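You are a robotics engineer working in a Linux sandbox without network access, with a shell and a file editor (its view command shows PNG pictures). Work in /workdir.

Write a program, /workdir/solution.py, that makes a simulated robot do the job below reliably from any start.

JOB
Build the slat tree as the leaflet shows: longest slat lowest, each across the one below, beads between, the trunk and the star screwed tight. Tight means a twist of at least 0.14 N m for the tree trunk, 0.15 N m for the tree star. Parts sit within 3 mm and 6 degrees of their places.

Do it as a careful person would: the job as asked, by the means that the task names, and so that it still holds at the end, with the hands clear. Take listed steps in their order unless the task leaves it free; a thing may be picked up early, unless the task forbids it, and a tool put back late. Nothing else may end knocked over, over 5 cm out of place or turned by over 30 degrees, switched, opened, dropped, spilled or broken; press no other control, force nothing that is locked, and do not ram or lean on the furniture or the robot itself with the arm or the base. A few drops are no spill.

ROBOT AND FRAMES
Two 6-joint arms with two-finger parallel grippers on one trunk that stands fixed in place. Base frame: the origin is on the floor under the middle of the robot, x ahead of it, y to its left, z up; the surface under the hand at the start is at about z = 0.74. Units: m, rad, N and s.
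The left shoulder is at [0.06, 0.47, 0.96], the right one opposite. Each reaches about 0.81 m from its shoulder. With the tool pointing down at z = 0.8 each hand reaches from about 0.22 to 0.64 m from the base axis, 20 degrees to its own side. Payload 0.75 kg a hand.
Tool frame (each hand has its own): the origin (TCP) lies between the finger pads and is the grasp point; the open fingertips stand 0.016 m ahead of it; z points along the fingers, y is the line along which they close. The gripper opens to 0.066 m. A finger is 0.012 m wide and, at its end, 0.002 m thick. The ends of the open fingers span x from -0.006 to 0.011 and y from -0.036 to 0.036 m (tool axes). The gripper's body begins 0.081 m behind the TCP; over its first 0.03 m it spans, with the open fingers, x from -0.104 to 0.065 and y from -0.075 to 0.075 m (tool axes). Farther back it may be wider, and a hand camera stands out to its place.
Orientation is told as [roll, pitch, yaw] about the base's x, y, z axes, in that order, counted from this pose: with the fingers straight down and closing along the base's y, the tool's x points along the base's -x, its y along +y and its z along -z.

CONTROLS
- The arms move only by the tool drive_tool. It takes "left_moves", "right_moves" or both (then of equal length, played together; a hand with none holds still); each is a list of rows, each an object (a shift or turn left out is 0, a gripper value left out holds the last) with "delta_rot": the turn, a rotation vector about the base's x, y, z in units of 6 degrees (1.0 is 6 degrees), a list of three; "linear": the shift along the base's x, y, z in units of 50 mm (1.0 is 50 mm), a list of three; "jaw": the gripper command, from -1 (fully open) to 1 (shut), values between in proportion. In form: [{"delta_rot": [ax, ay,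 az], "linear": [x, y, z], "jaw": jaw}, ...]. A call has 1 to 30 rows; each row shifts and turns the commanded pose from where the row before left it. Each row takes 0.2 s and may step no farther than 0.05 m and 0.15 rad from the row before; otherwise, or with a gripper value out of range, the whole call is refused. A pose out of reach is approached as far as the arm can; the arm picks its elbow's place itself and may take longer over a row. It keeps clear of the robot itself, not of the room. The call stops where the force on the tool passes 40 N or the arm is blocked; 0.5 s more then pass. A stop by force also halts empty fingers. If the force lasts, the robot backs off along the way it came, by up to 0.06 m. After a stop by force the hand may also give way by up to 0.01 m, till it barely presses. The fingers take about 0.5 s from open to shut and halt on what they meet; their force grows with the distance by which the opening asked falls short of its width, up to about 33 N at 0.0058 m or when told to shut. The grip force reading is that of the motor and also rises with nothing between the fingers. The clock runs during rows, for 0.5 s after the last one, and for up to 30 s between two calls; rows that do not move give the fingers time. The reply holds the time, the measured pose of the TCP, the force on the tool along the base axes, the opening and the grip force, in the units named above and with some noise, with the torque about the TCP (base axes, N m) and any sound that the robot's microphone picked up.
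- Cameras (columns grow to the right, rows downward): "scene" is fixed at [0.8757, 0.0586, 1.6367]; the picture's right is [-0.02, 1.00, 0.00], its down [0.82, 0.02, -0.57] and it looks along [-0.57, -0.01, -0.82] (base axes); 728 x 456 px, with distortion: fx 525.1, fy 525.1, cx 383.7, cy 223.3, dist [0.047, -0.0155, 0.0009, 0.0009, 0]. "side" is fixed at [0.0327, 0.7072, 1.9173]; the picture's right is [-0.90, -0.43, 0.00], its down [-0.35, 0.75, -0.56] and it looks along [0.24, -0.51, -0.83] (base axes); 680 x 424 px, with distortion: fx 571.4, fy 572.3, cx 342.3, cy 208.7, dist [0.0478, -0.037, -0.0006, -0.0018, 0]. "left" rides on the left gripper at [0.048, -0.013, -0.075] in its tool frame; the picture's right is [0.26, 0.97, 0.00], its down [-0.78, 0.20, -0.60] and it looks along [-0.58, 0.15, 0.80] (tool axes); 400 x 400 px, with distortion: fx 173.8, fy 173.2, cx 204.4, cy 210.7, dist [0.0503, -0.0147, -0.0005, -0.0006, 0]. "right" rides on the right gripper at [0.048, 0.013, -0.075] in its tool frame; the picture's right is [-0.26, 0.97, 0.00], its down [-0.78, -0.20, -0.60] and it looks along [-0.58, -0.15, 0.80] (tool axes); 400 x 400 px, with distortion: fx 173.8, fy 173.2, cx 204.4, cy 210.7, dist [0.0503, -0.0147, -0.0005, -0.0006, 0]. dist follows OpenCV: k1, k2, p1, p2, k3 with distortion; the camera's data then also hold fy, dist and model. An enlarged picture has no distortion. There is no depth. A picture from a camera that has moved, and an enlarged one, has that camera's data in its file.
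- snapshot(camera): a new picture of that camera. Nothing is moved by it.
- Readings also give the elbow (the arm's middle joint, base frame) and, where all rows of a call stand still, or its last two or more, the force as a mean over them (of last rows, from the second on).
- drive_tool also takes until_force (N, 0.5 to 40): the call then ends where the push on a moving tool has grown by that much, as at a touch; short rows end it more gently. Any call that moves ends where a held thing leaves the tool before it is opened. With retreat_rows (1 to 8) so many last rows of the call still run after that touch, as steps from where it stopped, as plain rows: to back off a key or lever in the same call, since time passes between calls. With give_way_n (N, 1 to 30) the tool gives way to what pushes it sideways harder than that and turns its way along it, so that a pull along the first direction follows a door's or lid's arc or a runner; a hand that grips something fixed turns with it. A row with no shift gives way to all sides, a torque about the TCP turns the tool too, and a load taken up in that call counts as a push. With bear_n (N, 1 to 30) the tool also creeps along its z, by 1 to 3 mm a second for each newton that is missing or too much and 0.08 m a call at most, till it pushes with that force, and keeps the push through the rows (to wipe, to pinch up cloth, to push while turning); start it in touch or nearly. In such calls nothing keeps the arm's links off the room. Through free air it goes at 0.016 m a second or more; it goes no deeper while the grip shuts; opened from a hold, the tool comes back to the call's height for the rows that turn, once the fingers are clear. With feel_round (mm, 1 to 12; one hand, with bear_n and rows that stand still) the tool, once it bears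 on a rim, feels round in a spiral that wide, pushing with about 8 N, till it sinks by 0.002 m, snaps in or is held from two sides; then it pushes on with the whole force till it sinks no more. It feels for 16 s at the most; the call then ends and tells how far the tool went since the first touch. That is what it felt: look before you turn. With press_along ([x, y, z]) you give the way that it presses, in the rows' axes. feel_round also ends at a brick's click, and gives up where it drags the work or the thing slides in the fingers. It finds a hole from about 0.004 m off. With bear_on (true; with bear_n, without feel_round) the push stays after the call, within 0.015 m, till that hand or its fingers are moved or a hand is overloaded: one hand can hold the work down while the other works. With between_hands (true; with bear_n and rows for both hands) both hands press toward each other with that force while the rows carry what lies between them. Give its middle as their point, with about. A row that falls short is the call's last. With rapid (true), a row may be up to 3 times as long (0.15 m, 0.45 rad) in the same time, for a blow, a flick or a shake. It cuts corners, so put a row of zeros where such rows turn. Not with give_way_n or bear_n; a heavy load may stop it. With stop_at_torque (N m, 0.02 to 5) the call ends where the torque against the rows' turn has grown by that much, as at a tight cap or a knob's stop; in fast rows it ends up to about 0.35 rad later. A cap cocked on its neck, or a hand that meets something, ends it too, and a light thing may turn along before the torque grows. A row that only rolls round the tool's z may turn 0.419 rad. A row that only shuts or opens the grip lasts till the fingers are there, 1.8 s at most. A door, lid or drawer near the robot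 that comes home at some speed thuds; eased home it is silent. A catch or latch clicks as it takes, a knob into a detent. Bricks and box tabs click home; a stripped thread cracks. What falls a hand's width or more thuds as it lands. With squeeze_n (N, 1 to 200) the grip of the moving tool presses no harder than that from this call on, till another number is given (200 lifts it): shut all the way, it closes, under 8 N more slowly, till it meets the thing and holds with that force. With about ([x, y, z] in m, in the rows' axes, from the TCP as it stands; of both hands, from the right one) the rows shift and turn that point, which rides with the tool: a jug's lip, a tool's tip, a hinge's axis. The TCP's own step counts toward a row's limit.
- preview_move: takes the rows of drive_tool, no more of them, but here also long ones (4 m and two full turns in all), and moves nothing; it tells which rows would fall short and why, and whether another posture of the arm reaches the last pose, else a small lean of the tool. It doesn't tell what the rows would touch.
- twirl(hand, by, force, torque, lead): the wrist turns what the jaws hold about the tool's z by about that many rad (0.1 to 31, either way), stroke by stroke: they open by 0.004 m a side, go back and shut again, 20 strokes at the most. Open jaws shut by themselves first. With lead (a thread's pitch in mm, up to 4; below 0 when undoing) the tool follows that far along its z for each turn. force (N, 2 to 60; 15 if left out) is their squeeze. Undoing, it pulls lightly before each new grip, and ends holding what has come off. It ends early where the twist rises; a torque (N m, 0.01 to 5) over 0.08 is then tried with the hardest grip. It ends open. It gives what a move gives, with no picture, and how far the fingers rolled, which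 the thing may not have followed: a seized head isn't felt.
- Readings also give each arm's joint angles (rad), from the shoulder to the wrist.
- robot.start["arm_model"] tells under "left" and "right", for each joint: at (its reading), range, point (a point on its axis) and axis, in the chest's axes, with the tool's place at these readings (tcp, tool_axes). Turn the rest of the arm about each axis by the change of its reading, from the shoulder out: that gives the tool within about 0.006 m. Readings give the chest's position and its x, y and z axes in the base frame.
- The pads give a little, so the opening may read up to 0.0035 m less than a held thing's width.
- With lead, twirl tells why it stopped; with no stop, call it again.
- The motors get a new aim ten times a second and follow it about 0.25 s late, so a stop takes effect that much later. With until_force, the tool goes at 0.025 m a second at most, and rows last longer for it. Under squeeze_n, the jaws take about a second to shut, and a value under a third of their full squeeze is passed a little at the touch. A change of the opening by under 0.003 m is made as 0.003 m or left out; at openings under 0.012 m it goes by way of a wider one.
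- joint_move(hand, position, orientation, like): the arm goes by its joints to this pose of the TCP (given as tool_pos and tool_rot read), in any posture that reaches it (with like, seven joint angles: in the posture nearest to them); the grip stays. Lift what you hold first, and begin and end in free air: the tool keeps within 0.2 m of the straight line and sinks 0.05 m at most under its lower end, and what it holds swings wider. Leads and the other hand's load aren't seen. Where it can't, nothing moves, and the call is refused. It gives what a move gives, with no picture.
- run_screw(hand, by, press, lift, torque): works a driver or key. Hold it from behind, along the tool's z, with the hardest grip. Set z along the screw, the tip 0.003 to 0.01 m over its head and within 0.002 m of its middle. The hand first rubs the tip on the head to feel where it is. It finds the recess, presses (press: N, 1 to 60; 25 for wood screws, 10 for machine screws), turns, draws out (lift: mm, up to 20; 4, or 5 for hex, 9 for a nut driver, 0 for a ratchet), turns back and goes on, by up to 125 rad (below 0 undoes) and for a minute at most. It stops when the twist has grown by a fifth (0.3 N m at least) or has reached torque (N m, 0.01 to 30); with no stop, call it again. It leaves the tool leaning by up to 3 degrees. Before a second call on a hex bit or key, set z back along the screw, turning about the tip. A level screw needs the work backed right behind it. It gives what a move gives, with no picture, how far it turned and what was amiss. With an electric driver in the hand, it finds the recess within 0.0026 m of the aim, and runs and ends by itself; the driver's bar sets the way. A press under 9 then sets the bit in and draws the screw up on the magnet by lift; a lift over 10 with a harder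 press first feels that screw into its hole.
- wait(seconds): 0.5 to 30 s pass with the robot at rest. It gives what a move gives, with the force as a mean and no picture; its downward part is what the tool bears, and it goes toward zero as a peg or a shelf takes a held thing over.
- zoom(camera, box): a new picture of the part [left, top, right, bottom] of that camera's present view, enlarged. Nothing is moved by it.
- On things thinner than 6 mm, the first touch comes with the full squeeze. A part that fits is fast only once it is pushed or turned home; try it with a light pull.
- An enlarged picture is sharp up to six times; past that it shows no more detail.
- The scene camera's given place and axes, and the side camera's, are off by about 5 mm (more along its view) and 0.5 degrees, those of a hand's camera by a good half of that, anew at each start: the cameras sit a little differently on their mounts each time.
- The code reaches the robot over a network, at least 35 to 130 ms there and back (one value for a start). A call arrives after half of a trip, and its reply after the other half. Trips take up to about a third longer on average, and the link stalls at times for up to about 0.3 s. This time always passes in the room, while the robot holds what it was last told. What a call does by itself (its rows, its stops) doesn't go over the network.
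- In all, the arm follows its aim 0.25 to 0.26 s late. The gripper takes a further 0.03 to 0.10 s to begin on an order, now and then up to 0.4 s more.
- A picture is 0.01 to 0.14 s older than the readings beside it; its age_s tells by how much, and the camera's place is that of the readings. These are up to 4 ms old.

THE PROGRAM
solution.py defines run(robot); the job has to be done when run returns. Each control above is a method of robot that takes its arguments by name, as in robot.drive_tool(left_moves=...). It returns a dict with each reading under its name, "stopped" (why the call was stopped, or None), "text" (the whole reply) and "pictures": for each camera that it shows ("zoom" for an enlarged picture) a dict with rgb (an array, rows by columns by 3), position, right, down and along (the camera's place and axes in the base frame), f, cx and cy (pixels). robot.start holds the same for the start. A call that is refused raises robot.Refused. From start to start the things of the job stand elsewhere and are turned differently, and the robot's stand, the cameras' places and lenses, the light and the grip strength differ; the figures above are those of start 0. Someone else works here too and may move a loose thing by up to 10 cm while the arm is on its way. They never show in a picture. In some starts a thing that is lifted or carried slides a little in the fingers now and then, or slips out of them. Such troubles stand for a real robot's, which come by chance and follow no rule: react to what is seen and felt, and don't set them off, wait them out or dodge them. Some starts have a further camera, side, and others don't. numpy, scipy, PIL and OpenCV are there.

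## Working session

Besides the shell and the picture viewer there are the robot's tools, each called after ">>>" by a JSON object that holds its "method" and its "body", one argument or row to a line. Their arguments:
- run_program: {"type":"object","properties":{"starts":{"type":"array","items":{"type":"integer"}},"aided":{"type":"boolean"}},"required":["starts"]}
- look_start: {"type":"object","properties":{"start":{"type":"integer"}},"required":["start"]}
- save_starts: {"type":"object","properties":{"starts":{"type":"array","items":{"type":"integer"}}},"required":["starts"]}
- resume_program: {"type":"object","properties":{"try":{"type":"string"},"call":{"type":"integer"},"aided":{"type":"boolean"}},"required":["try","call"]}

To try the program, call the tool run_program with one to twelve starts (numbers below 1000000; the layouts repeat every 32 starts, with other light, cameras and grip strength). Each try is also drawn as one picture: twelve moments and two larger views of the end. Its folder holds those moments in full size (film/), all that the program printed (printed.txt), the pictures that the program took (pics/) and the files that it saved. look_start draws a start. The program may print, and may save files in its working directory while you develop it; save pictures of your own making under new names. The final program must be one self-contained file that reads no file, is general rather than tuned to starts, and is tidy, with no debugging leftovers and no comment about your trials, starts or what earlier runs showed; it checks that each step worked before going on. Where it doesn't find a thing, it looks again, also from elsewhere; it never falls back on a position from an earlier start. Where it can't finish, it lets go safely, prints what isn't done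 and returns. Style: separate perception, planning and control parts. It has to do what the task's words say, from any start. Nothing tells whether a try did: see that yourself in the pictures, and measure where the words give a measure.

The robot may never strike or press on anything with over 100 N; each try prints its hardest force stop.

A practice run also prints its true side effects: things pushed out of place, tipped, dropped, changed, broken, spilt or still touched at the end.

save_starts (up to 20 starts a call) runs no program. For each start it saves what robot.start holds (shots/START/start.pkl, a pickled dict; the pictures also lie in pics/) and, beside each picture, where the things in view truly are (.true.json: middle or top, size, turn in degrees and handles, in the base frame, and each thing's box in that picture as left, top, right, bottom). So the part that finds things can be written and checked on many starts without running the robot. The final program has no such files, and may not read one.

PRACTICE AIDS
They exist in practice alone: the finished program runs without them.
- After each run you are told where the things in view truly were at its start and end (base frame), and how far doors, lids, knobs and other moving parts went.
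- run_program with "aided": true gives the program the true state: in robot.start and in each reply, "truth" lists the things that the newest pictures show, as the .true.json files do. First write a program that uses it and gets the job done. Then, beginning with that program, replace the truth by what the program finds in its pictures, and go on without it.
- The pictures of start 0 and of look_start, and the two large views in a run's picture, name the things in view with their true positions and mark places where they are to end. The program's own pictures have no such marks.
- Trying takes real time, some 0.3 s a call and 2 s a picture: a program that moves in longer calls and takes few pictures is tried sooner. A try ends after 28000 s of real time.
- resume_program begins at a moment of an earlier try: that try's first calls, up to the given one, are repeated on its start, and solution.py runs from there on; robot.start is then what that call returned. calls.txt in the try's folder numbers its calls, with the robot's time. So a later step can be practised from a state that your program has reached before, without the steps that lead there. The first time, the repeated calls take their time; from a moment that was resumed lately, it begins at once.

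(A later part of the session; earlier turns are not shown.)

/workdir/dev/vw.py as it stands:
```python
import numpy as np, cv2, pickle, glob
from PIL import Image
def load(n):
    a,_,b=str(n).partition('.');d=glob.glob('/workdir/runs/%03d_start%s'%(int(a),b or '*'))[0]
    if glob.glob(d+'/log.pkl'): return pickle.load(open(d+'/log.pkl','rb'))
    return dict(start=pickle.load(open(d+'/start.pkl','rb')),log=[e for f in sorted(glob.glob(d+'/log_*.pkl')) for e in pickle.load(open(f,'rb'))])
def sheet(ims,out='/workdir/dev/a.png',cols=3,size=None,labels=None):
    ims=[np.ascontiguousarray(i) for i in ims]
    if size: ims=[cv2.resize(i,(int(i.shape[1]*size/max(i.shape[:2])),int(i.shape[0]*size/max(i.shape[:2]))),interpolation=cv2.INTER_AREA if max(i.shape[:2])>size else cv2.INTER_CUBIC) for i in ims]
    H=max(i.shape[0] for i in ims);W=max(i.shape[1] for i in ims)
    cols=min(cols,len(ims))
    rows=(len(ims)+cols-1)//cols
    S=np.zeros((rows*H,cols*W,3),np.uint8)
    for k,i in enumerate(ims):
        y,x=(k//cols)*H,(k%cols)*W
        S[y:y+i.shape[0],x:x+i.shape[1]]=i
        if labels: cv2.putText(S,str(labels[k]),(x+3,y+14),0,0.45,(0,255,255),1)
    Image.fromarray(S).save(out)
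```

```bash
cd /workdir/dev; ls /tmp/pics237/*.png | sed 's/.*\///' | sort -n | awk -F_ '$1>=605 && $1<=720' | tr '\n' ' '; cat > q.py <<'EOF'
from vw import sheet
import cv2,glob,sys
ims=[];L=[]
for n in sys.argv[1:]:
    f=glob.glob('/tmp/pics237/%s_*.png'%n)[0];ims.append(cv2.imread(f)[:,:,::-1].copy());L.append(f.split('/')[-1])
sheet(ims,cols=4,size=350,labels=L)
EOF
python q.py 471 472 564 565 608 609 610 611 612 613 614 615
```

```text
608_zoom.png 609_right.png 610_zoom.png 611_zoom.png 612_zoom.png 613_zoom.png 614_zoom.png 615_zoom.png 616_zoom.png 617_zoom.png 618_zoom.png 619_zoom.png 620_zoom.png 621_zoom.png 622_zoom.png 623_zoom.png 624_zoom.png 625_zoom.png 626_zoom.png 627_zoom.png 628_zoom.png 629_zoom.png 630_zoom.png 632_zoom.png 633_zoom.png 634_zoom.png 635_zoom.png 636_zoom.png 637_zoom.png 638_zoom.png 639_zoom.png 640_zoom.png 641_zoom.png 642_zoom.png 646_left.png 648_left.png 655_zoom.png 656_zoom.png 657_zoom.png 658_zoom.png 659_zoom.png 660_zoom.png 663_left.png 665_left.png 673_zoom.png 674_zoom.png 675_zoom.png 676_zoom.png 677_zoom.png 678_zoom.png 681_left.png 683_left.png 691_zoom.png 692_zoom.png 693_zoom.png 694_zoom.png 695_zoom.png 696_zoom.png 700_right.png 703_right.png 710_zoom.png 711_zoom.png 712_zoom.png 713_zoom.png 714_zoom.png 715_zoom.png 716_zoom.png 717_zoom.png 720_right.png 
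```

View /workdir/dev/a.png

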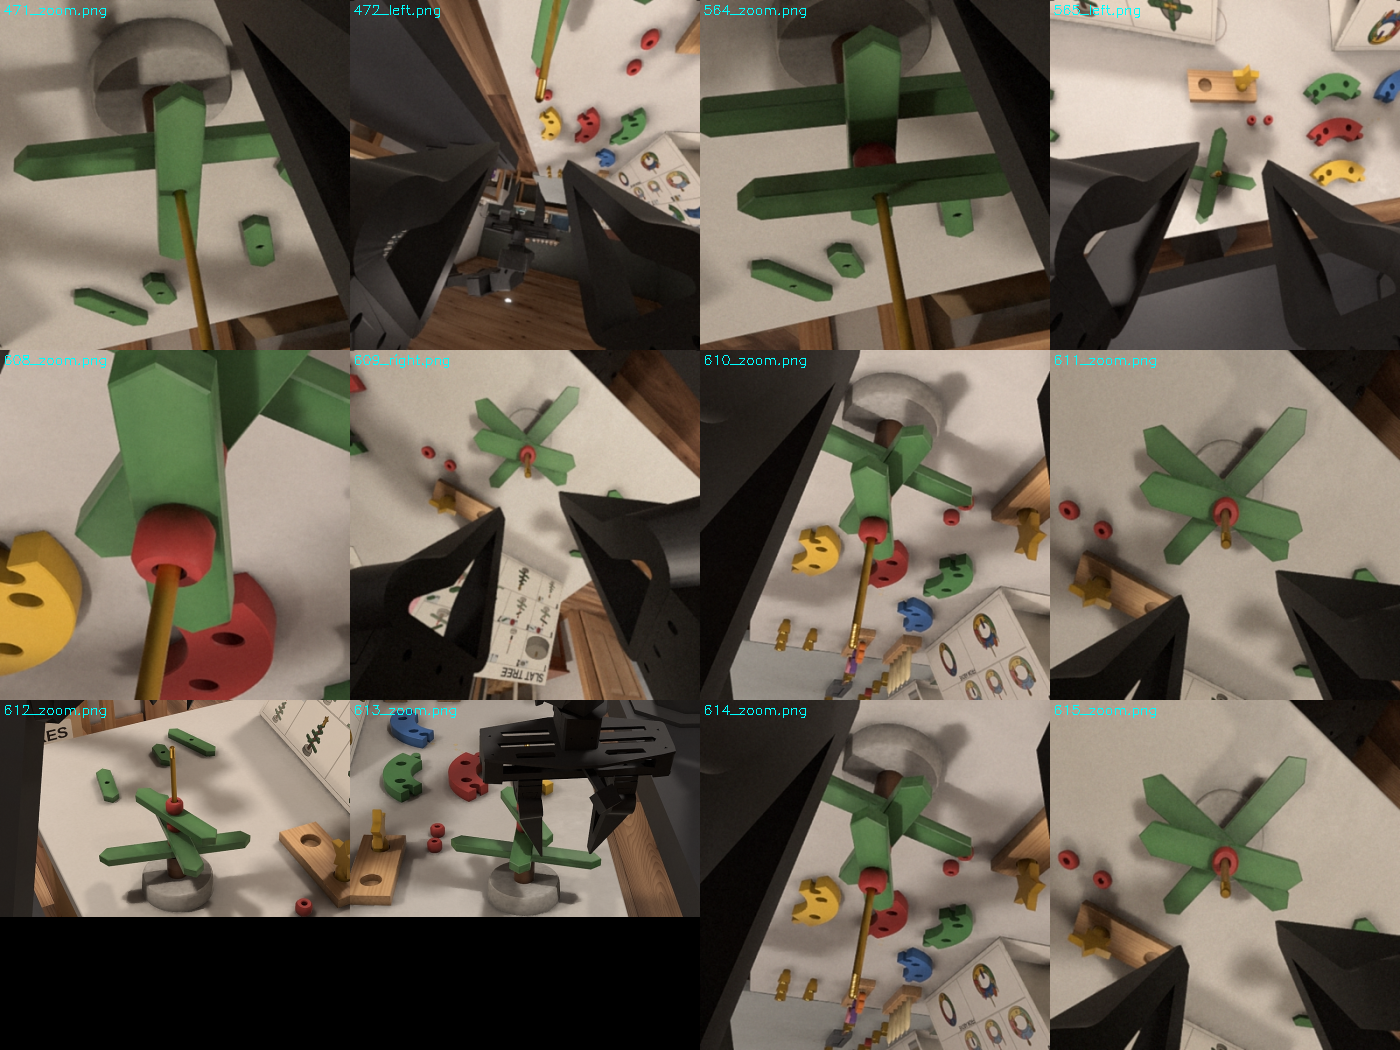

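```bash
cd /workdir; df -h . | tail -1; rm -rf runs/045_*/pics; cat src/60_job*
```

```text
/dev/vda        252G   37G   46G  45% /


# ======================================================================================
# The job
# ======================================================================================

LAYERS = [layer for length in SLAT_LENGTHS for layer in (('slat', length), ('bead', 0))][:-1]
TOP = len(LAYERS) - 1
PATIENCE = 7                # setbacks in one step
RESISTING = 0.28            # N m as read at the collar, with the arm's friction; less will do once strokes fall short of it
STAR_DRAG = 1.5 * DEG       # the star turns the top slat clockwise as it comes tight


class Job:
    """Takes whichever step is next by the state of the tree, so that a setback only means looking again."""

    def __init__(self, robot):
        self.robot, self.world = robot, Filter()
        self.hands = self.world.hands = [Hand(robot, self.world, name) for name in ('left', 'right')]
        self.left, self.right = self.hands
        self.scene = Scene(robot, self.world)
        self.planner = Planner(self.scene)
        self.skills = Skills(self.scene, self.planner)
        self.base = self.stance = None
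        self.finished = set()       # parts that are placed or tight, and checks that are passed
        self.setbacks, self.squarings, self.troubled = Counter(), Counter(), False

    def run(self):
        while self.steps_left() and self.setbacks[self.steps_left()[0][0]] < PATIENCE:
            name, step = self.steps_left()[0]
            if self.troubled or self.table_changed():
                step = partial(self.recover, self.setbacks[name])
            self.troubled = not self.attempt(name, step)
        any(self.attempt('clear the hands', self.clear_hands) for _ in range(3))
        left = [name for name, _ in self.steps_left()]
        print('Not done: ' + '; '.join(left) if left else 'The tree is built.')

    def attempt(self, name, step):
        try:
            step()
            return True
        except Exception as trouble:
            print(f'To {name}: {trouble}')
            self.setbacks[name] += 1
            return False

    def table_changed(self):
        """Whether a thing on the table seems to be gone, and the hands are free to look into that."""
        return not any(hand.way_out for hand in self.hands) and any(thing.absences > 2 for thing in self.world.things if not thing.parent)

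    def recover(self, setbacks):
        """Backs out, takes a load aside or, if that didn't help, lays it down, and looks again."""
        for hand in self.hands:
            hand.leave()
        for hand in self.hands:
            if hand.load():
                self.put_aside(hand, keep=setbacks % 3 != 2 and hand.load().credit > 0)
        self.look_again()

    # The state of the tree

    def riders(self, thing, *kinds):
        return [rider for rider in self.world.things if thing and rider.parent is thing and rider.kind in kinds]

    @property
    def trunk(self):
        return next(iter(self.riders(self.base, 'trunk')), None)

    @property
    def stack(self):
        return sorted(self.riders(self.trunk, 'slat', 'bead'), key=lambda part: part.local[2, 3])

    @property
    def star(self):
        return next(iter(self.riders(self.trunk, 'star')), None)

    def tip(self):
        return self.trunk.above(TRUNK_HEIGHT)

    def seat(self):
        """The height on the trunk at which the next part comes to rest."""
        return self.stack[-1].local[2, 3] + HOLDS[self.stack[-1].kind][3] if self.stack else COLLAR_HEIGHT

    def square_yaws(self, k):
        """A slat's headings if square to the lowest slat and to the one below. It is set between, so that errors don't add up."""
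        ideal = heading(self.stack[0].pose()) + k // 2 * np.pi / 2
        lead = STAR_DRAG if k == TOP and self.star not in self.finished else 0
        return ideal + lead + np.array([0, wrap(heading(self.stack[k - 2].pose()) + np.pi / 2 - ideal, np.pi)])

    def askew(self, k):
        """The turns that would bring a slat to each of these headings."""
        yaws = self.square_yaws(k)
        return wrap(yaws[0] - heading(self.stack[k].pose()), np.pi) + yaws - yaws[0]

    def needs_squaring(self, k, extra=0.0):
        """The top slat gets the least leeway, as the star will turn it a little. Each try at a slat adds some."""
        leeway = ((1.9 if k == TOP else 2.4) + 0.35 * self.squarings[k]) * DEG + extra
        return not any(hand.load() for hand in self.hands) and self.squarings[k] < 7 and np.abs(self.askew(k)).max() > leeway

    def steps_left(self):
        stack, done = self.stack, self.finished
        steps = [('look round', 'survey' in done, self.survey),
                 ('set the base within reach', self.base in done and self.base in self.world.things, self.place_base),
                 ('put the trunk on the base', self.trunk, self.set_trunk),
                 ('screw the trunk tight', self.trunk in done, self.screw_trunk)]
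        for k, (kind, _) in enumerate(LAYERS):
            steps.append((f'thread {kind} {k // 2 + 1}', k < len(stack), self.add_layer))
            if kind == 'slat' and k:
                across = self.star or (k < len(stack) and not self.needs_squaring(k))
                steps.append((f'set slat {k // 2 + 1} across', across, partial(self.square, k)))
        steps += [('check the slats', 'slats' in done or self.setbacks['check the slats'] > 2, self.check_slats),
                  ('put the star on', self.star, self.set_star),
                  ('screw the star tight', self.star in done, self.screw_star), ('check the tree', 'tree' in done, self.check_tree)]
        return [(name, step) for name, is_done, step in steps if not is_done]

    # Looking

    def park(self):
        for hand in self.hands:
            hand.leave()
        for hand in self.hands:
            if not hand.load():
                self.skills.travel(hand, self.planner.parking(hand))

    def look_from_afar(self):
        views = {name: self.scene.snapshot(name) for name in self.scene.fixed}
        for view in views.values():
            self.scene.take_stock(view)
        for point in ((0.38, -0.17), (0.38, 0.17), (0.55, -0.1), (0.55, 0.2)):
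            view = self.scene.close_up('scene', np.r_[point, TABLE_Z], 0.19)
            if view:
                self.scene.take_stock(view)
        self.scene.note_clutter(views['scene'])

    def look_round(self, enough=lambda: False):
        """Each empty hand in turn shows its camera the table from several sides, till enough is found."""
        for hand in self.hands:
            if not hand.load() and not enough():
                self.park()
                hand.grip(FULL_GAP)
                for pose in self.planner.viewpoints(hand):
                    if not enough() and self.planner.is_free(hand, pose):
                        self.skills.travel(hand, pose)
                        self.scene.take_stock(self.scene.snapshot(hand.name))
                self.park()

    def survey(self):
        for name in self.scene.fixed:
            self.scene.take_stock(View(self.scene.cameras[name], self.robot.start['pictures'][name]))
        self.park()
        self.look_from_afar()
        self.scene.release()
        self.look_round()
        self.finished.add('survey')

    def locate_tree(self):
        """Makes sure of the place and heading of what has been built so far."""
        base = self.base
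        self.world.loosen(base, spread(1, 3))
        views = [view for view in (self.scene.close_up(name, base.above(0.1), 0.19) for name in self.scene.fixed) if view]
        if self.scene.measure(views, base)[base] < 1:
            any(self.scene.relocate(view, base, 0.12) for view in views)
        if self.scene.trace_slats(views, base)[base] < 1 and self.trunk in self.finished:
            raise Setback('the tree is not to be seen')
        self.planner.work_spot = base.place()[:2]

    def inspect_top(self):
        """A loose trunk or star may have come off its pin, and a part that was lost may have gone over it."""
        for part in (self.star, self.trunk):
            if part and part not in self.finished:
                if self.scene.watch(self.scene.cameras, part.above(HOLDS[part.kind][3] / 2), 0.6 * HOLDS[part.kind][3], part)[part] < 0:
                    self.world.forget(part)
        if not self.trunk:
            kind, length, pin, height = 'trunk', 0, self.base, STUD_TOP - 8 * MM
        elif len(self.stack) < len(LAYERS):
            kind, length, pin, height = *LAYERS[len(self.stack)], self.trunk, self.seat()
        else:
            kind, length, pin, height = 'star', 0, self.trunk, TRUNK_HEIGHT - 9 * MM
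        if not self.star and not any(hand.load() for hand in self.hands) and pin in self.finished:
            options = [(frame((0, 0, height), turn_z(yaw)), ON_PIN, length) for yaw in (ANY_YAW[:12] if kind in SKEWS else [0])]
            views = [self.scene.close_up(name, pin.above(height + HOLDS[kind][3] / 2), 0.11) for name in self.scene.cameras]
            part = next(filter(None, (self.scene.adopt(view, kind, options, pin) for view in views if view)), None)
            if part and sum(self.scene.measure([view])[part] for view in views) < 1:      # from above, a lower slat can feign it
                self.world.forget(part)

    def look_again(self):
        self.park()
        if self.trunk:
            self.locate_tree()
        if self.base in self.world.things:
            self.inspect_top()
        self.look_from_afar()
        for thing in self.world.things:
            thing.absences = 0

    def find(self, kind, length=0):
        """The part of a kind that a hand holds, else the one that lies nearest to the work."""
        def candidates():
            held = [hand.load() for hand in self.hands if hand.load() and hand.load().kind == kind]
            loose = [thing for thing in self.scene.loose(kind, length) if thing.credit > 0]
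            spot = self.planner.work_spot
            return held or sorted(loose, key=lambda thing: (
                len(thing.witnesses) < 2, self.planner.tried[thing], norm(thing.place()[:2] - spot) if kind == 'bead' else 0))

        self.look_round(candidates)
        if not candidates():
            raise Setback(f'no {kind} is to be seen')
        return candidates()[0]

    # Fetching

    def fetch(self, thing, target, hands):
        """Ends with the thing in a hand that can bring it to the target, if need be by way of the table."""
        for _ in range(3):
            if thing.parent is None:
                grasp = self.planner.grasp_for(thing, target, hands)
                self.planner.tried.update([thing, grasp and (thing, grasp.style)])
                if grasp is None:
                    self.draw_out(thing)
                    raise Setback(f'the {thing.kind} was out of reach')
                self.skills.make_way(Body(grasp.hand, grasp.opening), grasp.approach(), np.r_[self.planner.work_spot, TABLE_Z])
                self.skills.pick(grasp)
            hand = next(hand for hand in self.hands if hand.load() is thing)
            if not target or (hand in hands and self.planner.lowering(hand, thing, thing.local, target)[0] < np.inf):
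                return hand
            self.put_aside(hand, target, hands)
        raise Setback(f'no grasp of the {thing.kind} serves')

    def draw_out(self, thing):
        """Rakes a slat or a bead away from the deck, once the parts in its way are laid aside."""
        if thing.kind not in ('slat', 'bead') or thing.place()[0] > 0.25 or thing.credit < 2:
            return
        way = np.vstack([thing.balls() + np.r_[share * Rake.WAY, 0] for share in np.linspace(0, 1.2, 5)])
        self.scene.clutter = np.vstack([self.scene.clutter, way])
        for other in self.scene.all('slat') + self.scene.all('bead'):
            if other.parent is None and other.place()[0] > thing.place()[0] and clearances(other.balls(), way).min() < 5 * MM:
                self.put_aside(self.fetch(other, None, self.hands))
        rake = self.planner.raking(thing)
        if rake:
            self.skills.make_way(Body(rake.hand, rake.opening), rake.approach(), np.r_[self.planner.work_spot, TABLE_Z])
            self.skills.draw(rake)

    def put_aside(self, hand, target=None, hands=(), keep=False):
        load = hand.load()
        place = self.planner.resting_place(hand, load, load.local, target, hands)
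        if place is None and not keep:
            raise Setback(f'there is no place to lay the {load.kind} down')
        if place:
            (self.skills.carry_over if keep else self.skills.set_down)(hand, place)

    def hold_base(self, hand, stance=None):
        """Has a hand press on the base, in a given stance or in the best one."""
        if hand.way_out and stance in (None, self.stance):
            return self.skills.check_hold(hand, self.base)
        hand.leave()
        stances = [stance] if stance else [(hand, *option[1:]) for option in self.planner.presses(hand, self.base)]
        if not stances:
            raise Setback('there is no room to hold the base')
        self.stance = stances[0]
        self.skills.hold_down(hand, self.base, *self.stance[1:])

    # The leaflet's steps

    def place_base(self):
        base = self.find('base')
        if base.parent is None:
            self.planner.choose_work_spot(base)
        for thing in self.planner.in_the_way():
            if base.parent:
                self.put_aside(self.fetch(base, None, self.hands))
            self.put_aside(self.fetch(thing, None, self.hands))
        spot = np.r_[self.planner.work_spot, TABLE_Z]
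        if base.parent or norm(base.place() - spot) > 3 * MM:
            target = Target(spot.copy)
            self.skills.set_down(self.fetch(base, target, self.hands), target)
        self.base = base
        self.finished.add(base)

    def collar_plan(self):
        """A stance in which one hand holds the base, and the other hand's stroke on the collar."""
        stances = [(hand, *option[1:]) for hand in self.hands for option in self.planner.presses(hand, self.base)[:16:2]]
        for hand, yaw, lean in [self.stance] + stances:
            rivals = Body(hand, PRESS_GAP).balls(hand.joints_for(press_pose(self.base, yaw, lean)))
            stroke = self.planner.collar_stroke(hand.other(), self.base, self.trunk, rivals)
            if stroke:
                return (hand, yaw, lean), stroke
        raise Setback("there is no room to reach the trunk's collar")

    def mount(self, part, pin, height):
        self.world.reset(part, frame((0, 0, height), turn_z(heading(part.pose()) - heading(pin.pose()))), pin, ON_PIN * (1, 1, 1, 1, 1, 0.3))

    def set_on(self, part, pin, height):
        """Lets a threaded part down on its pin. Held from above, it gets a first turn and stays in the fingers."""
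        target = Target(lambda: pin.above(height), spared=self.world.family(self.base), upright=part.kind == 'star', screwed=True)
        hand = self.fetch(part, target, [self.right])
        if pin is self.base:
            self.hold_base(self.left)
            self.skills.check_load(hand)
        self.skills.thread(hand, target, pin, 2.5 * MM)
        self.hold_base(self.left)
        from_above = slant(part.local) < 8 * DEG
        self.mount(part, pin, height - min(target.sunk(part), 7 * MM))      # any more is a slide in the fingers
        hand.way_out = [shifted(hand.pose(), 55 * MM * UP)]
        if not from_above:
            hand.leave()
        elif part.kind == 'trunk':
            self.skills.spin(hand, 2.5)
        else:
            self.skills.stroke(hand, part, 2.5)

    def take_hold(self, grasp, period):
        """Has the fingers shut on a part that is to be turned, with the wrist wound back."""
        self.hold_base(self.left)
        if grasp.hand.way_out:
            grasp.hand.opening = grasp.opening
            self.skills.regrip(grasp, self.base, period)
            self.skills.check_hold(self.left, self.base)
        else:
            self.skills.approach(grasp)
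            if not grasp.hand.holds(grasp.width):
                raise Setback(f'the fingers missed the {grasp.thing.kind}')

    def set_trunk(self):
        self.set_on(self.find('trunk'), self.base, STUD_TOP)

    def screw_trunk(self):
        trunk, hand = self.trunk, self.right
        grasp = Grasp(hand, trunk, hand.azimuth(trunk.place()) + 2.5 - heading(trunk.pose()), 0)
        resisted = False
        for _ in range(10):
            self.world.loosen(trunk, spread(0.1, 0, 1))
            self.scene.watch([self.left.name], trunk.above(COLLAR_HEIGHT / 2), 40 * MM, self.base)
            if trunk.local[2, 3] < BASE_HEIGHT + (5 if resisted else 0.7) * MM:
                break
            self.take_hold(grasp, 5.1)
            grasp.opening, resisted = 18 * MM, self.skills.spin(hand, 2.55)
        hand.leave()
        stance, stroke = self.collar_plan()
        holder = stance[0]
        holder.other().leave()
        least, twists = RESISTING - 0.03 * self.setbacks['screw the trunk tight'], []
        while sum(twist > least for twist in twists) < 2:       # the first stroke that is resisted may only have seated it
            if len(twists) > 7:
                raise Setback('the trunk is not tight yet')
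            self.hold_base(holder, stance)
            twists.append(self.skills.wrench(holder.other(), self.base, *stroke))
        self.finished.add(trunk)
        holder.leave()

    def add_layer(self):
        k, seat = len(self.stack), self.seat()
        part = self.find(*LAYERS[k])
        if k == 0:
            yaws = self.planner.first_heading(self.left, self.base, part, self.tip()) + ANY_YAW[::6]
        else:
            yaws = self.square_yaws(k).mean() + ANY_YAW[::12] if part.kind == 'slat' else ANY_YAW
        target = Target(self.tip, yaws, TRUNK_HEIGHT - seat, self.world.family(self.base))
        hand = self.fetch(part, target, self.hands)
        self.skills.thread(hand, target, self.trunk, 5 * MM)
        self.mount(part, self.trunk, seat)
        try:
            hand.leave()
            self.world.loosen(self.base, spread(0.7))
            self.scene.watch([hand.other().name], part.place(), max(0.6 * part.length, 40 * MM), part)
            self.skills.sight(hand, part, part.place, 0)
        except Setback:
            self.world.forget(part)
            raise

    def square(self, k):
        """Sets a slat across the one below by shutting the fingers on it. What lies on it may turn along."""
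        slat = self.stack[k]
        self.measure_slats()
        if not self.needs_squaring(k):
            return
        angle = self.askew(k).mean()
        self.squarings[k] += 1 if abs(angle) < 12 * DEG else 0.25
        grasp = self.planner.squaring(slat, np.clip(angle, -10 * DEG, 10 * DEG), self.world.family(self.base))
        if grasp:
            self.skills.make_way(Body(grasp.hand, grasp.opening), grasp.approach(), self.tip())
            self.skills.approach(grasp)
            if grasp.hand.holds(grasp.width):
                turned = frame(axes=turn_z(wrap(heading(grasp.hand.pose()) - heading(slat.pose()), np.pi)))
                for part in self.stack[k:]:
                    part.local = part.local @ turned
            grasp.hand.leave()
            self.measure_slats()

    def measure_slats(self):
        self.world.loosen(self.base, spread(0.7))
        for slat in self.stack[::2]:
            self.world.loosen(slat, spread(0.2, 3))
        return self.scene.trace_slats(self.scene.close_ups(self.scene.cameras, self.trunk.above(0.1), 0.13), self.base)

    def check_slats(self):
        verdicts = self.measure_slats()
        if any(verdicts[slat] < 0 for slat in self.stack[::2]):
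            raise Setback('not all slats are to be seen in their places')
        self.finished.add('slats')

    def set_star(self):
        self.set_on(self.find('star'), self.trunk, TRUNK_HEIGHT)
        self.squarings[TOP] = 0

    def screw_star(self):
        """Half a turn at a time. If the top slat is jolted askew, the star is set along it, so that the fingers can get by."""
        star, slat, hand = self.star, self.stack[TOP], self.right
        for _ in range(24):
            grasp = min((Grasp(hand, star, yaw, 0) for yaw in (0, np.pi)), key=lambda grasp: abs(hand.joints_for(grasp.pose())[5] + 1.2))
            grasp.opening, grasp.hover = FULL_GAP, 52 * MM
            self.take_hold(grasp, np.pi)
            self.measure_slats()
            if self.needs_squaring(TOP, 1.2 * DEG):
                self.squarings[TOP] += 0.5
                self.skills.swivel(hand, star, heading(slat.pose()))
                self.park()
                self.square(TOP)
            elif self.skills.stroke(hand, star, 2.4):
                self.finished.add(star)
                return
        raise Setback('the star does not come tight')

    def check_tree(self):
        self.park()
        self.locate_tree()
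        self.check_slats()
        if any(np.abs(self.askew(k)).max() > 6 * DEG for k in range(2, len(LAYERS), 2)):
            raise Setback('a slat is not square to the others')
        self.finished.add('tree')

    def clear_hands(self):
        for hand in self.hands:
            hand.leave()
            if hand.load():
                self.put_aside(hand)
        self.park()


def run(robot):
    Job(robot).run()
```

```bash
cd /workdir; cat src/42_plan*; cat dev/ed.py; cat dev/build.py
```

```text
# ======================================================================================
# Planning, 2: grasps, stances and places
# ======================================================================================

HOVER = 35 * MM
PRESS_GAP, PRESSING_TIPS = 14 * MM, (8 * MM, 0, FINGERTIP)
ANY_YAW = np.arange(24) * 15 * DEG
LEANS = np.array([0, 15, -15, 25, -25, 35, -35, 43, 50]) * DEG
# The hand's opening, the part's width in it, and the heights of the fingertips and of the part's top.
HOLDS = {'slat': (42 * MM, SLAT_WIDTH, 2 * MM, SLAT_HEIGHT),
         'bead': (38 * MM, 2 * BEAD_RADIUS, 2 * MM, BEAD_HEIGHT),
         'base': (30 * MM, 7.7 * MM, BASE_HEIGHT + 2 * MM, STUD_TOP),
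         'trunk': (30 * MM, 2 * ROD_RADIUS, TRUNK_HEIGHT - 46 * MM, TRUNK_HEIGHT),
         'star': (42 * MM, STAR_THICKNESS, 29 * MM, STAR_HEIGHT)}
# Out at the end of the reach a flat part may be taken askew (turn, roll): the fingers set it straight.
SKEWS = {'slat': [(s * a, t * b) for a, b in ((0, 7), (0, 11), (0, 15), (10, 0), (10, 7), (14, 11)) for s in (-1, 1) for t in (-1, 1)],
         'star': [(s * a, t * b) for a, b in ((14, 0), (28, 0), (28, 6), (36, 8)) for s in (-1, 1) for t in (-1, 1)]}
# Where on its axis a lying part is pinched, and its width there.
GIRDLES = {'bead': (BEAD_HEIGHT / 2, 2 * BEAD_RADIUS), 'trunk': (100 * MM, 2 * ROD_RADIUS), 'star': (47.6 * MM, 53 * MM)}
BACK_TO_TCP = frame((0, 0, -PAD))


def pinch_rise(lean):
    """How far the pinch lies above the lowest corner of the fingertips."""
    return (FINGERTIP - PAD) * np.cos(lean) + 7 * MM * abs(np.sin(lean))


class Grasp:
    """A hand's pose at an upright part, and the part's pose in the hand once that is shut."""

    def __init__(self, hand, thing, yaw, lean, offset=0.0, skew=0.0, roll=0.0):
        self.hand, self.thing, self.style, self.roll = hand, thing, (hand.name, lean, offset), roll
        self.opening, self.width, tips, top = HOLDS[thing.kind]
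        self.hover = top - tips + HOVER
        if roll and thing.kind == 'slat':       # the upper fingertip must still reach down the slat's side
            self.opening, tips = self.width + 10 * MM + 40 * MM * abs(skew), 0.7 * MM
        pinch = np.array([offset, 0, tips + pinch_rise(lean)])
        self.grip = inverse(frame(pinch, tool_axes(0, lean)) @ BACK_TO_TCP)
        self.local = frame(turn_z(yaw) @ pinch + UP * self.opening / 2 * abs(np.sin(roll)),
                           turn_z(skew) @ turn_x(roll) @ tool_axes(yaw, lean)) @ BACK_TO_TCP
        self.cost = 0.5 * abs(lean) + 12 * abs(offset) + 3 * abs(skew) + 6 * abs(roll)

    def pose(self, rise=0.0):
        return shifted(self.thing.pose() @ self.local, rise * UP)

    def approach(self):
        return [self.pose(rise) for rise in np.linspace(self.hover, 0, 2 + int(self.hover / (25 * MM)))]


class SideGrasp(Grasp):
    """A grasp of a lying part. The fingers lean toward its underside, which for a bead may be either end."""

    def __init__(self, hand, thing, lean, flipped):
        self.hand, self.thing, self.style, self.roll, self.cost = hand, thing, (hand.name, lean, 0.0), 0.0, 0.0
        height, self.width = GIRDLES[thing.kind]
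        self.opening, self.hover = min(self.width + 20 * MM, FULL_GAP), 55 * MM
        pose = thing.pose() @ (frame((0, 0, BEAD_HEIGHT), turn_x(np.pi)) if flipped else np.eye(4))
        pinch, yaw = carry(pose, (0, 0, height)), np.arctan2(-pose[1, 2], -pose[0, 2])
        pinch[2] = max(pinch[2], TABLE_Z + 1.5 * MM + pinch_rise(lean))
        tool = frame(pinch, tool_axes(yaw + np.pi * (lean < 0), lean)) @ BACK_TO_TCP
        self.local, self.grip = inverse(thing.pose()) @ tool, inverse(tool) @ pose


class Rake(Grasp):
    """A corner of the shut fingertips in the hole of a part that lies too near the deck, leaning away from that."""

    WAY = np.array([75 * MM, 0, 0])

    def __init__(self, hand, thing, turned, lean):
        self.hand, self.thing, self.style, self.cost = hand, thing, (hand.name, lean, 0.0), abs(turned) + abs(abs(lean) - 43 * DEG)
        self.opening, self.hover = 0.0, 45 * MM
        axes, half = tool_axes(turned + np.pi * (lean > 0), lean), HOLDS[thing.kind][3] / 2
        top = thing.above(half) + (BEAD_RADIUS if thing.lying() else half) * UP
        self.local = inverse(thing.pose()) @ frame(top - axes @ (np.sign(lean) * 6 * MM, 0, FINGERTIP), axes)

    def pose(self, rise=0.0):
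        return shifted(super().pose(rise), (0.8 * rise, 0, 0))


class Target:
    """Where a load has to come down: on a point, with one of some headings, and how deep from there."""

    def __init__(self, point, yaws=ANY_YAW, depth=0.0, spared=(), upright=False, screwed=False, tilt=np.eye(3)):
        self.point, self.yaws, self.depth, self.spared, self.tilt = point, yaws, depth, spared, tilt
        self.upright, self.screwed = upright, screwed      # to be held from above; to be turned clockwise then
        self.offset = np.zeros(3)

    def pose(self, yaw, rise=0.0):
        return frame(self.point() + self.offset + rise * UP, turn_z(yaw) @ self.tilt)

    def sunk(self, load):
        return self.point()[2] - load.place()[2]


def press_pose(base, yaw, lean):
    """Both fingertips on the base's top, near the rim."""
    axes = tool_axes(yaw, lean)
    return frame(base.above(BASE_HEIGHT) - 38 * MM * level(yaw) - axes @ PRESSING_TIPS, axes)


def press_approach(base, yaw, lean):
    pose = press_pose(base, yaw, lean)
    return [shifted(pose, MM * (up * UP - back * level(yaw))) for up, back in ((35, 55), (14, 10), (7, 2), (2, 0))]


def collar_pose(base, yaw, lean, back=0.0):
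    return frame(base.above(BASE_HEIGHT + 20 * MM), tool_axes(yaw, lean)) @ frame((0, 0, -back))


class Planner:
    def __init__(self, scene):
        self.scene, self.hands = scene, scene.world.hands
        self.work_spot, self.parkings = None, {}
        self.tried = Counter()      # things and their styles of grasp, so that a repeat may differ

    def lowering(self, hand, thing, grip, target, start=None):
        """The cost, the heading and the depth of the best way down to a target with a load."""
        if target.upright and slant(grip) > 8 * DEG:
            return np.inf, None, None
        space = Space(self.scene, Body(hand, HOLDS[thing.kind][1], thing, grip), target.spared)
        rises = np.r_[HOVER, HOVER / 2, -np.linspace(0, target.depth, int(np.ceil(target.depth / (10 * MM))) + 1)]
        options, best = [], (np.inf, None, None)
        for yaw in target.yaws:
            q = hand.joints_for(target.pose(yaw, HOVER) @ inverse(grip))
            if start is not None and target.screwed and slant(grip) < 8 * DEG:
                options.append((strain(q), abs(q[5] + 2.4), yaw))
            else:
                options.append((strain(q), 0 if start is None else 0.4 * np.abs(q - start)[3:].max(), yaw))
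        for least, detour, yaw in sorted(options, key=lambda option: option[0] + option[1]):
            if least + detour >= best[0]:
                break
            costs = space.costs([target.pose(yaw, rise) @ inverse(grip) for rise in rises])
            if len(costs) >= min(len(rises), 6):
                depth = -rises[len(costs) - 1]
                cost = max(costs[:3]) + detour + 15 * max(0.0, target.depth - depth - 45 * MM)
                best = min(best, (cost, yaw, depth), key=lambda option: option[0])
        return best

    def grasps(self, thing, hands):
        if thing.lying():
            return [SideGrasp(hand, thing, lean, flipped) for hand in hands for lean in np.r_[LEANS, -DEG, 56 * DEG]
                    for flipped in {False, thing.kind == 'bead'}]
        flat = thing.kind in SKEWS
        offsets = [d for d in np.array([0, 20, -20, 38, -38]) * MM if abs(d) <= max(0, thing.length / 2 - 35 * MM)]
        skews = np.array([(0, 0)] + sorted(set(SKEWS.get(thing.kind, [])))) * DEG
        return [Grasp(hand, thing, yaw, lean, offset, *skew) for hand in hands for lean in LEANS
                for yaw in ((0, np.pi) if flat else ANY_YAW) for offset in offsets for skew in skews]

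    def best_grasp(self, options, use=lambda grasp: 0.0, spared=(), rivals=None):
        """The cheapest of some grasps, counting the cost of what is to be done with it; or None."""
        ranked = sorted(((grasp.cost + strain(grasp.hand.joints_for(grasp.pose())), grasp) for grasp in options),
                        key=lambda option: option[0])
        best, best_cost, uses, spaces = None, np.inf, {}, {}
        for least, grasp in ranked:
            if least >= best_cost:
                break
            if least + uses.get(grasp.style, 0) >= best_cost:
                continue
            key = grasp.hand, grasp.opening
            if key not in spaces:
                spaces[key] = Space(self.scene, Body(*key), (grasp.thing, *spared), rivals)
            cost = grasp.cost + spaces[key].cost(grasp.approach())
            if cost < best_cost:
                if grasp.style not in uses:
                    uses[grasp.style] = use(grasp)
                if cost + uses[grasp.style] < best_cost:
                    best, best_cost = grasp, cost + uses[grasp.style]
        return best

    def grasp_for(self, thing, target, hands):
        """A grasp that serves the target, else one by which the part can be laid where another does."""
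        options = self.grasps(thing, [hand for hand in self.hands if not hand.load()])
        for grasp in options:
            grasp.cost += 0.3 * self.tried[thing, grasp.style]
        direct = target and self.best_grasp([grasp for grasp in options if grasp.hand in hands],
                                            lambda grasp: self.lowering(grasp.hand, thing, grasp.grip, target)[0])
        return direct or self.best_grasp(
            options, lambda grasp: 0 if self.resting_place(grasp.hand, thing, grasp.grip, target, hands) else np.inf)

    def squaring(self, slat, angle, tree):
        """A grasp of a threaded slat that turns it about the trunk by an angle as the fingers shut."""
        options = [Grasp(hand, slat, yaw, lean, offset) for hand in self.hands for yaw in (0, np.pi) for lean in LEANS
                   for offset in np.array([0, 15, -15, 28, -28, 42, -42, 56, -56]) * MM if abs(offset) < slat.length / 2 - 16 * MM]
        top = max(part.above(HOLDS[part.kind][3])[2] for part in tree)
        for grasp in options:
            grasp.local = frame(axes=turn_z(angle)) @ grasp.local
            grasp.hover = max(grasp.hover, top - slat.place()[2] + 20 * MM)
        return self.best_grasp(options, spared=[thing for thing in tree if thing.place()[2] < slat.place()[2]])

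    def raking(self, thing):
        options = [Rake(hand, thing, turned * DEG, lean * DEG) for hand in self.hands if not hand.load()
                   for turned in (0, 12, -12) for lean in (30, 37, 43, 50, -30, -37, -43, -50)]
        return self.best_grasp(options, lambda rake: Space(self.scene, Body(rake.hand, rake.opening), [thing]).cost(
            [shifted(rake.pose(), share * Rake.WAY) for share in (0.5, 1)]))

    def free_places(self, thing):
        """Poses on the table, amid the kit's other parts and clear of them, of the work and of strange things."""
        marks, own = self.scene.marks(), balls_of(thing.kind, thing.length)
        low, high = np.maximum(marks.min(0), (0.27, -1)), marks.max(0)
        others = np.vstack([other.balls() for other in self.scene.world.things if other is not thing]
                           + [np.r_[self.work_spot, TABLE_Z, 0.085], self.scene.clutter])
        for x in np.arange(low[0], high[0], 0.02):
            for y in np.arange(low[1], high[1], 0.02):
                for yaw in ANY_YAW[::2]:
                    balls = carry_balls(resting((x, y), yaw), own)
                    places = balls[:, :2]
                    if (cdist(places, others[:, :2]) - balls[:, 3:] - others[:, 3]).min() < 18 * MM:
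                        continue
                    if (places >= low).all() and (places <= high).all() and (places[:, 0] < far_side(marks, places[:, 1])).all():
                        yield resting((x, y), yaw)

    def resting_place(self, hand, thing, grip, target=None, hands=()):
        """A target on the table for a load, from where a grasp serves the true target; or None.

        A bead that is held from the side may be set on its rim, from where it tips upright.
        """
        seconds = [Grasp(other, thing, 0, lean) for other in hands for lean in LEANS] if target else []
        seconds = [(grasp.cost + self.lowering(grasp.hand, thing, grasp.grip, target)[0], grasp) for grasp in seconds]
        seconds = sorted((option for option in seconds if option[0] < np.inf), key=lambda option: option[0])[:3]
        steepest = 56 * DEG if grip[0, 2] < 0 else 35 * DEG
        tipping = np.clip(slant(grip) - steepest + 10 * DEG, 0, 35 * DEG) if thing.kind == 'bead' and slant(grip) > steepest else 0
        tilt, options = turn(tipping * unit(np.cross(UP, grip[2, :3]))), []
        for pose in self.free_places(thing):
            cost = strain(hand.joints_for(pose @ frame(axes=tilt) @ inverse(grip))) + 2 * norm(pose[:2, 3] - thing.place()[:2])
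            cost += 10 * max(0.0, 0.16 - norm(pose[:2, 3] - self.work_spot))
            if cost < np.inf and not target:
                options.append((cost, pose, None, None))
            for use, grasp in seconds if cost < np.inf else []:
                for yaw in (0, np.pi) if thing.kind in SKEWS else ANY_YAW[::3]:
                    again = pose @ frame(axes=turn_z(yaw)) @ grasp.local
                    options.append((cost + use + strain(grasp.hand.joints_for(again)), pose, grasp, again))
        for cost, pose, grasp, again in sorted(options, key=lambda option: option[0])[:300]:
            place = Target((pose[:3, 3] + 9 * MM * np.sin(tipping) * UP).copy, [heading(pose)], tilt=tilt)
            if cost < np.inf and self.lowering(hand, thing, grip, place)[0] < np.inf and (
                    grasp is None or Space(self.scene, Body(grasp.hand, grasp.opening), [thing]).cost(
                        [shifted(again, grasp.hover * UP), again]) < 1.5):
                return place
        return None

    def choose_work_spot(self, base):
        """Where both hands reach the tree's top, on the table and with room around it."""
        left, right = self.hands
        others = [(thing, thing.balls()) for thing in self.scene.world.things if thing is not base]
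        front = max(0.32, self.scene.marks()[:, 0].min() + 0.018)

        def cost(spot):
            point = np.r_[spot, TABLE_Z]
            total = 200 * max(0, right.distance(point) - 0.515) + 8 * max(0, left.distance(point) - 0.57)
            total += 20 * max(0, 0.47 - right.distance(point)) + 6 * max(0, 0.34 - spot[0])
            for thing, balls in others:
                room = (np.linalg.norm(balls[:, :2] - spot, axis=1) - balls[:, 3]).min() - BASE_RADIUS
                if thing.kind in ('bead', 'slat'):
                    total += 0.6 * (room < 12 * MM) + 5 * np.clip(50 * MM - room, 0, 40 * MM)
                else:
                    total += 30 * max(0, (30 if thing.kind == 'holder' else 75) * MM - room)
            return total + 0.3 * (norm(spot - base.place()[:2]) > 1 * MM)

        spots = [np.array([x, y]) for x in front + np.arange(0, 0.09, 0.01) for y in np.arange(-0.14, 0.05, 0.01)]
        self.work_spot = min(spots + [base.place()[:2]], key=cost)

    def tree_balls(self):
        """The room that the tree will take."""
        foot = np.r_[self.work_spot, TABLE_Z]
        return np.vstack([carry_balls(frame(foot), balls_of('base', 0)), np.c_[foot + rings([(0.07, 0.075)], 14), np.full(14, 0.022)],
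                          [np.r_[foot + z * UP, radius] for z, radius in ((0.11, 0.06), (0.15, 0.045), (0.19, 0.03))]])

    def in_the_way(self):
        """The beads and slats that lie where the base is to stand, or that the tree would bar from the hands."""
        def barred(thing):
            balls = thing.balls()
            room = (np.linalg.norm(balls[:, :2] - self.work_spot, axis=1) - balls[:, 3]).min() - BASE_RADIUS
            return room < 10 * MM or (room < 0.12 and not self.best_grasp(self.grasps(thing, self.hands), rivals=self.tree_balls()))

        return [thing for thing in self.scene.world.things if thing.kind in ('bead', 'slat') and thing.parent is None and barred(thing)]

    def presses(self, hand, base):
        """Costs, headings and leans with which a hand can hold the base down, the best first."""
        space, azimuth = Space(self.scene, Body(hand, PRESS_GAP), [base]), hand.azimuth(base.place())
        options = [(space.cost(press_approach(base, azimuth + turned, lean)) + 4 * lean + abs(turned), azimuth + turned, lean)
                   for turned in np.arange(-48, 49, 4) * DEG for lean in (56 * DEG, 61 * DEG)]
        return sorted(option for option in options if option[0] < np.inf)

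    def first_heading(self, hand, base, slat, tip):
        """A heading of the lowest slat that lets a hand thread both ways and later reach the base between them."""
        grips = [inverse(Grasp(hand, slat, yaw, lean).local) for lean in LEANS for yaw in (0, np.pi)]

        def threading(yaw):
            return min([4] + [strain(hand.joints_for(frame(tip + HOVER * UP, turn_z(yaw)) @ inverse(grip))) for grip in grips])

        options = [(cost + 8 * abs(off) + threading(yaw + off + 45 * DEG) + threading(yaw + off - 45 * DEG), yaw + off)
                   for cost, yaw, _ in self.presses(hand, base) for off in (-3 * DEG, 0, 3 * DEG)]
        return min(options, default=(0, hand.azimuth(tip)))[1] + 45 * DEG

    def collar_stroke(self, hand, base, trunk, rivals):
        """Heading, lean and sweep of a clockwise stroke on the trunk's collar, or None."""
        space = Space(self.scene, Body(hand, 42 * MM), [base, trunk], rivals)
        best = np.inf, None
        for lean in np.array([56, 52, -48]) * DEG:
            for sweep in np.array([36, 24]) * DEG:
                for yaw in hand.azimuth(base.place()) + np.arange(-40, 100, 8) * DEG + (lean < 0) * np.pi:
                    poses = [collar_pose(base, yaw, lean, back) for back in (0.07, 0.035, 0)]
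                    poses += [collar_pose(base, yaw - share * sweep, lean) for share in (0.33, 0.67, 1)]
                    poses += [collar_pose(base, yaw - sweep, lean, back) for back in (0.035, 0.07)]
                    cost = space.cost(poses) - 2 * sweep + 0.5 * (lean < 0)
                    if cost < best[0]:
                        best = cost, (yaw, lean, sweep)
        return best[1]

    def parking(self, hand):
        """A pose high over the table's edge that hides little from the fixed cameras."""
        table = np.stack(np.meshgrid(np.arange(0.22, 0.62, 0.03), np.arange(-0.3, 0.34, 0.03), [TABLE_Z]), -1).reshape(-1, 3)

        def hiding(pose):
            balls, total = Body(hand, FULL_GAP).balls(hand.joints_for(pose)), 0.0
            for name in self.scene.fixed:
                gaps, along = ray_gaps(self.scene.cameras[name].given[:3, 3], table, balls[:, :3])
                total += ((gaps < balls[:, 3] + 10 * MM) & (along < 1)).any(1).mean() * (1 if name == 'scene' else 0.3)
            return total

        if hand not in self.parkings:
            places = np.array([(0.22, 0.27, 1.03), (0.17, 0.2, 1.03), (0.3, 0.3, 1.12), (0.36, 0.45, 1.02)]) * (1, hand.side, 1)
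            poses = [frame(place, tool_axes(hand.azimuth(place), 0)) for place in places]
            self.parkings[hand] = poses[np.argmin([hiding(pose) + 0.03 * (k > 0) for k, pose in enumerate(poses)])]
        return self.parkings[hand]

    def standby(self, hand, point, rivals):
        """A pose that faces the point and keeps well clear of the other arm's balls."""
        space = Space(self.scene, Body.of(hand) if hand.load() else Body(hand, FULL_GAP), rivals=rivals, travelling=True)
        for distance in (0.24, 0.29, 0.35):
            for turned in np.array([25, 45, 5]) * DEG:
                yaw = hand.azimuth(point) - hand.side * turned
                pose = frame(np.r_[point[:2], 0.96] - distance * level(yaw), tool_axes(yaw, 12 * DEG))
                q = hand.joints_for(pose)
                if strain(q) < np.inf and space.gaps(q).min() > 30 * MM:
                    return pose
        return self.parking(hand)

    def is_free(self, hand, pose):
        q = hand.joints_for(pose)
        return strain(q) < np.inf and Space.for_travel(self.scene, hand).gaps(q).min() > 12 * MM

    def viewpoints(self, hand):
        """Poses that show the table from many sides and so tell the arm's errors apart."""
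        return [frame((x, y * hand.side, z), tool_axes(-yaw * hand.side * DEG, 0)) for x, y, z, yaw in (
            (0.33, 0.25, 1.0, -50), (0.36, 0.3, 0.93, 0), (0.35, 0.13, 0.98, 50), (0.3, 0.1, 0.9, 115))]
def sub(p,a,b):
    p='/workdir/src/'+p+'.py';s=open(p).read()
    assert s.count(a)==1,(p,s.count(a),a)
    open(p,'w').write(s.replace(a,b))
def between(p,a,b,new):
    p='/workdir/src/'+p+'.py';s=open(p).read();i=s.index(a);j=s.index(b,i) if b else len(s);open(p,'w').write(s[:i]+new+s[j:])
import sys,glob
parts=sorted(glob.glob('/workdir/src/[1-6]*.py'))
if len(sys.argv)>1: parts=[p for p in parts if '/6' not in p or sys.argv[1].startswith('y')]+(['/workdir/dev/xp.py'] if sys.argv[1].startswith('x') else [])+['/workdir/dev/%s.py'%sys.argv[1]]
s=''.join(open(p).read() for p in parts)
compile(s,'solution.py','exec');open('/workdir/solution.py','w').write(s);print(len(s.splitlines()),'lines')
```

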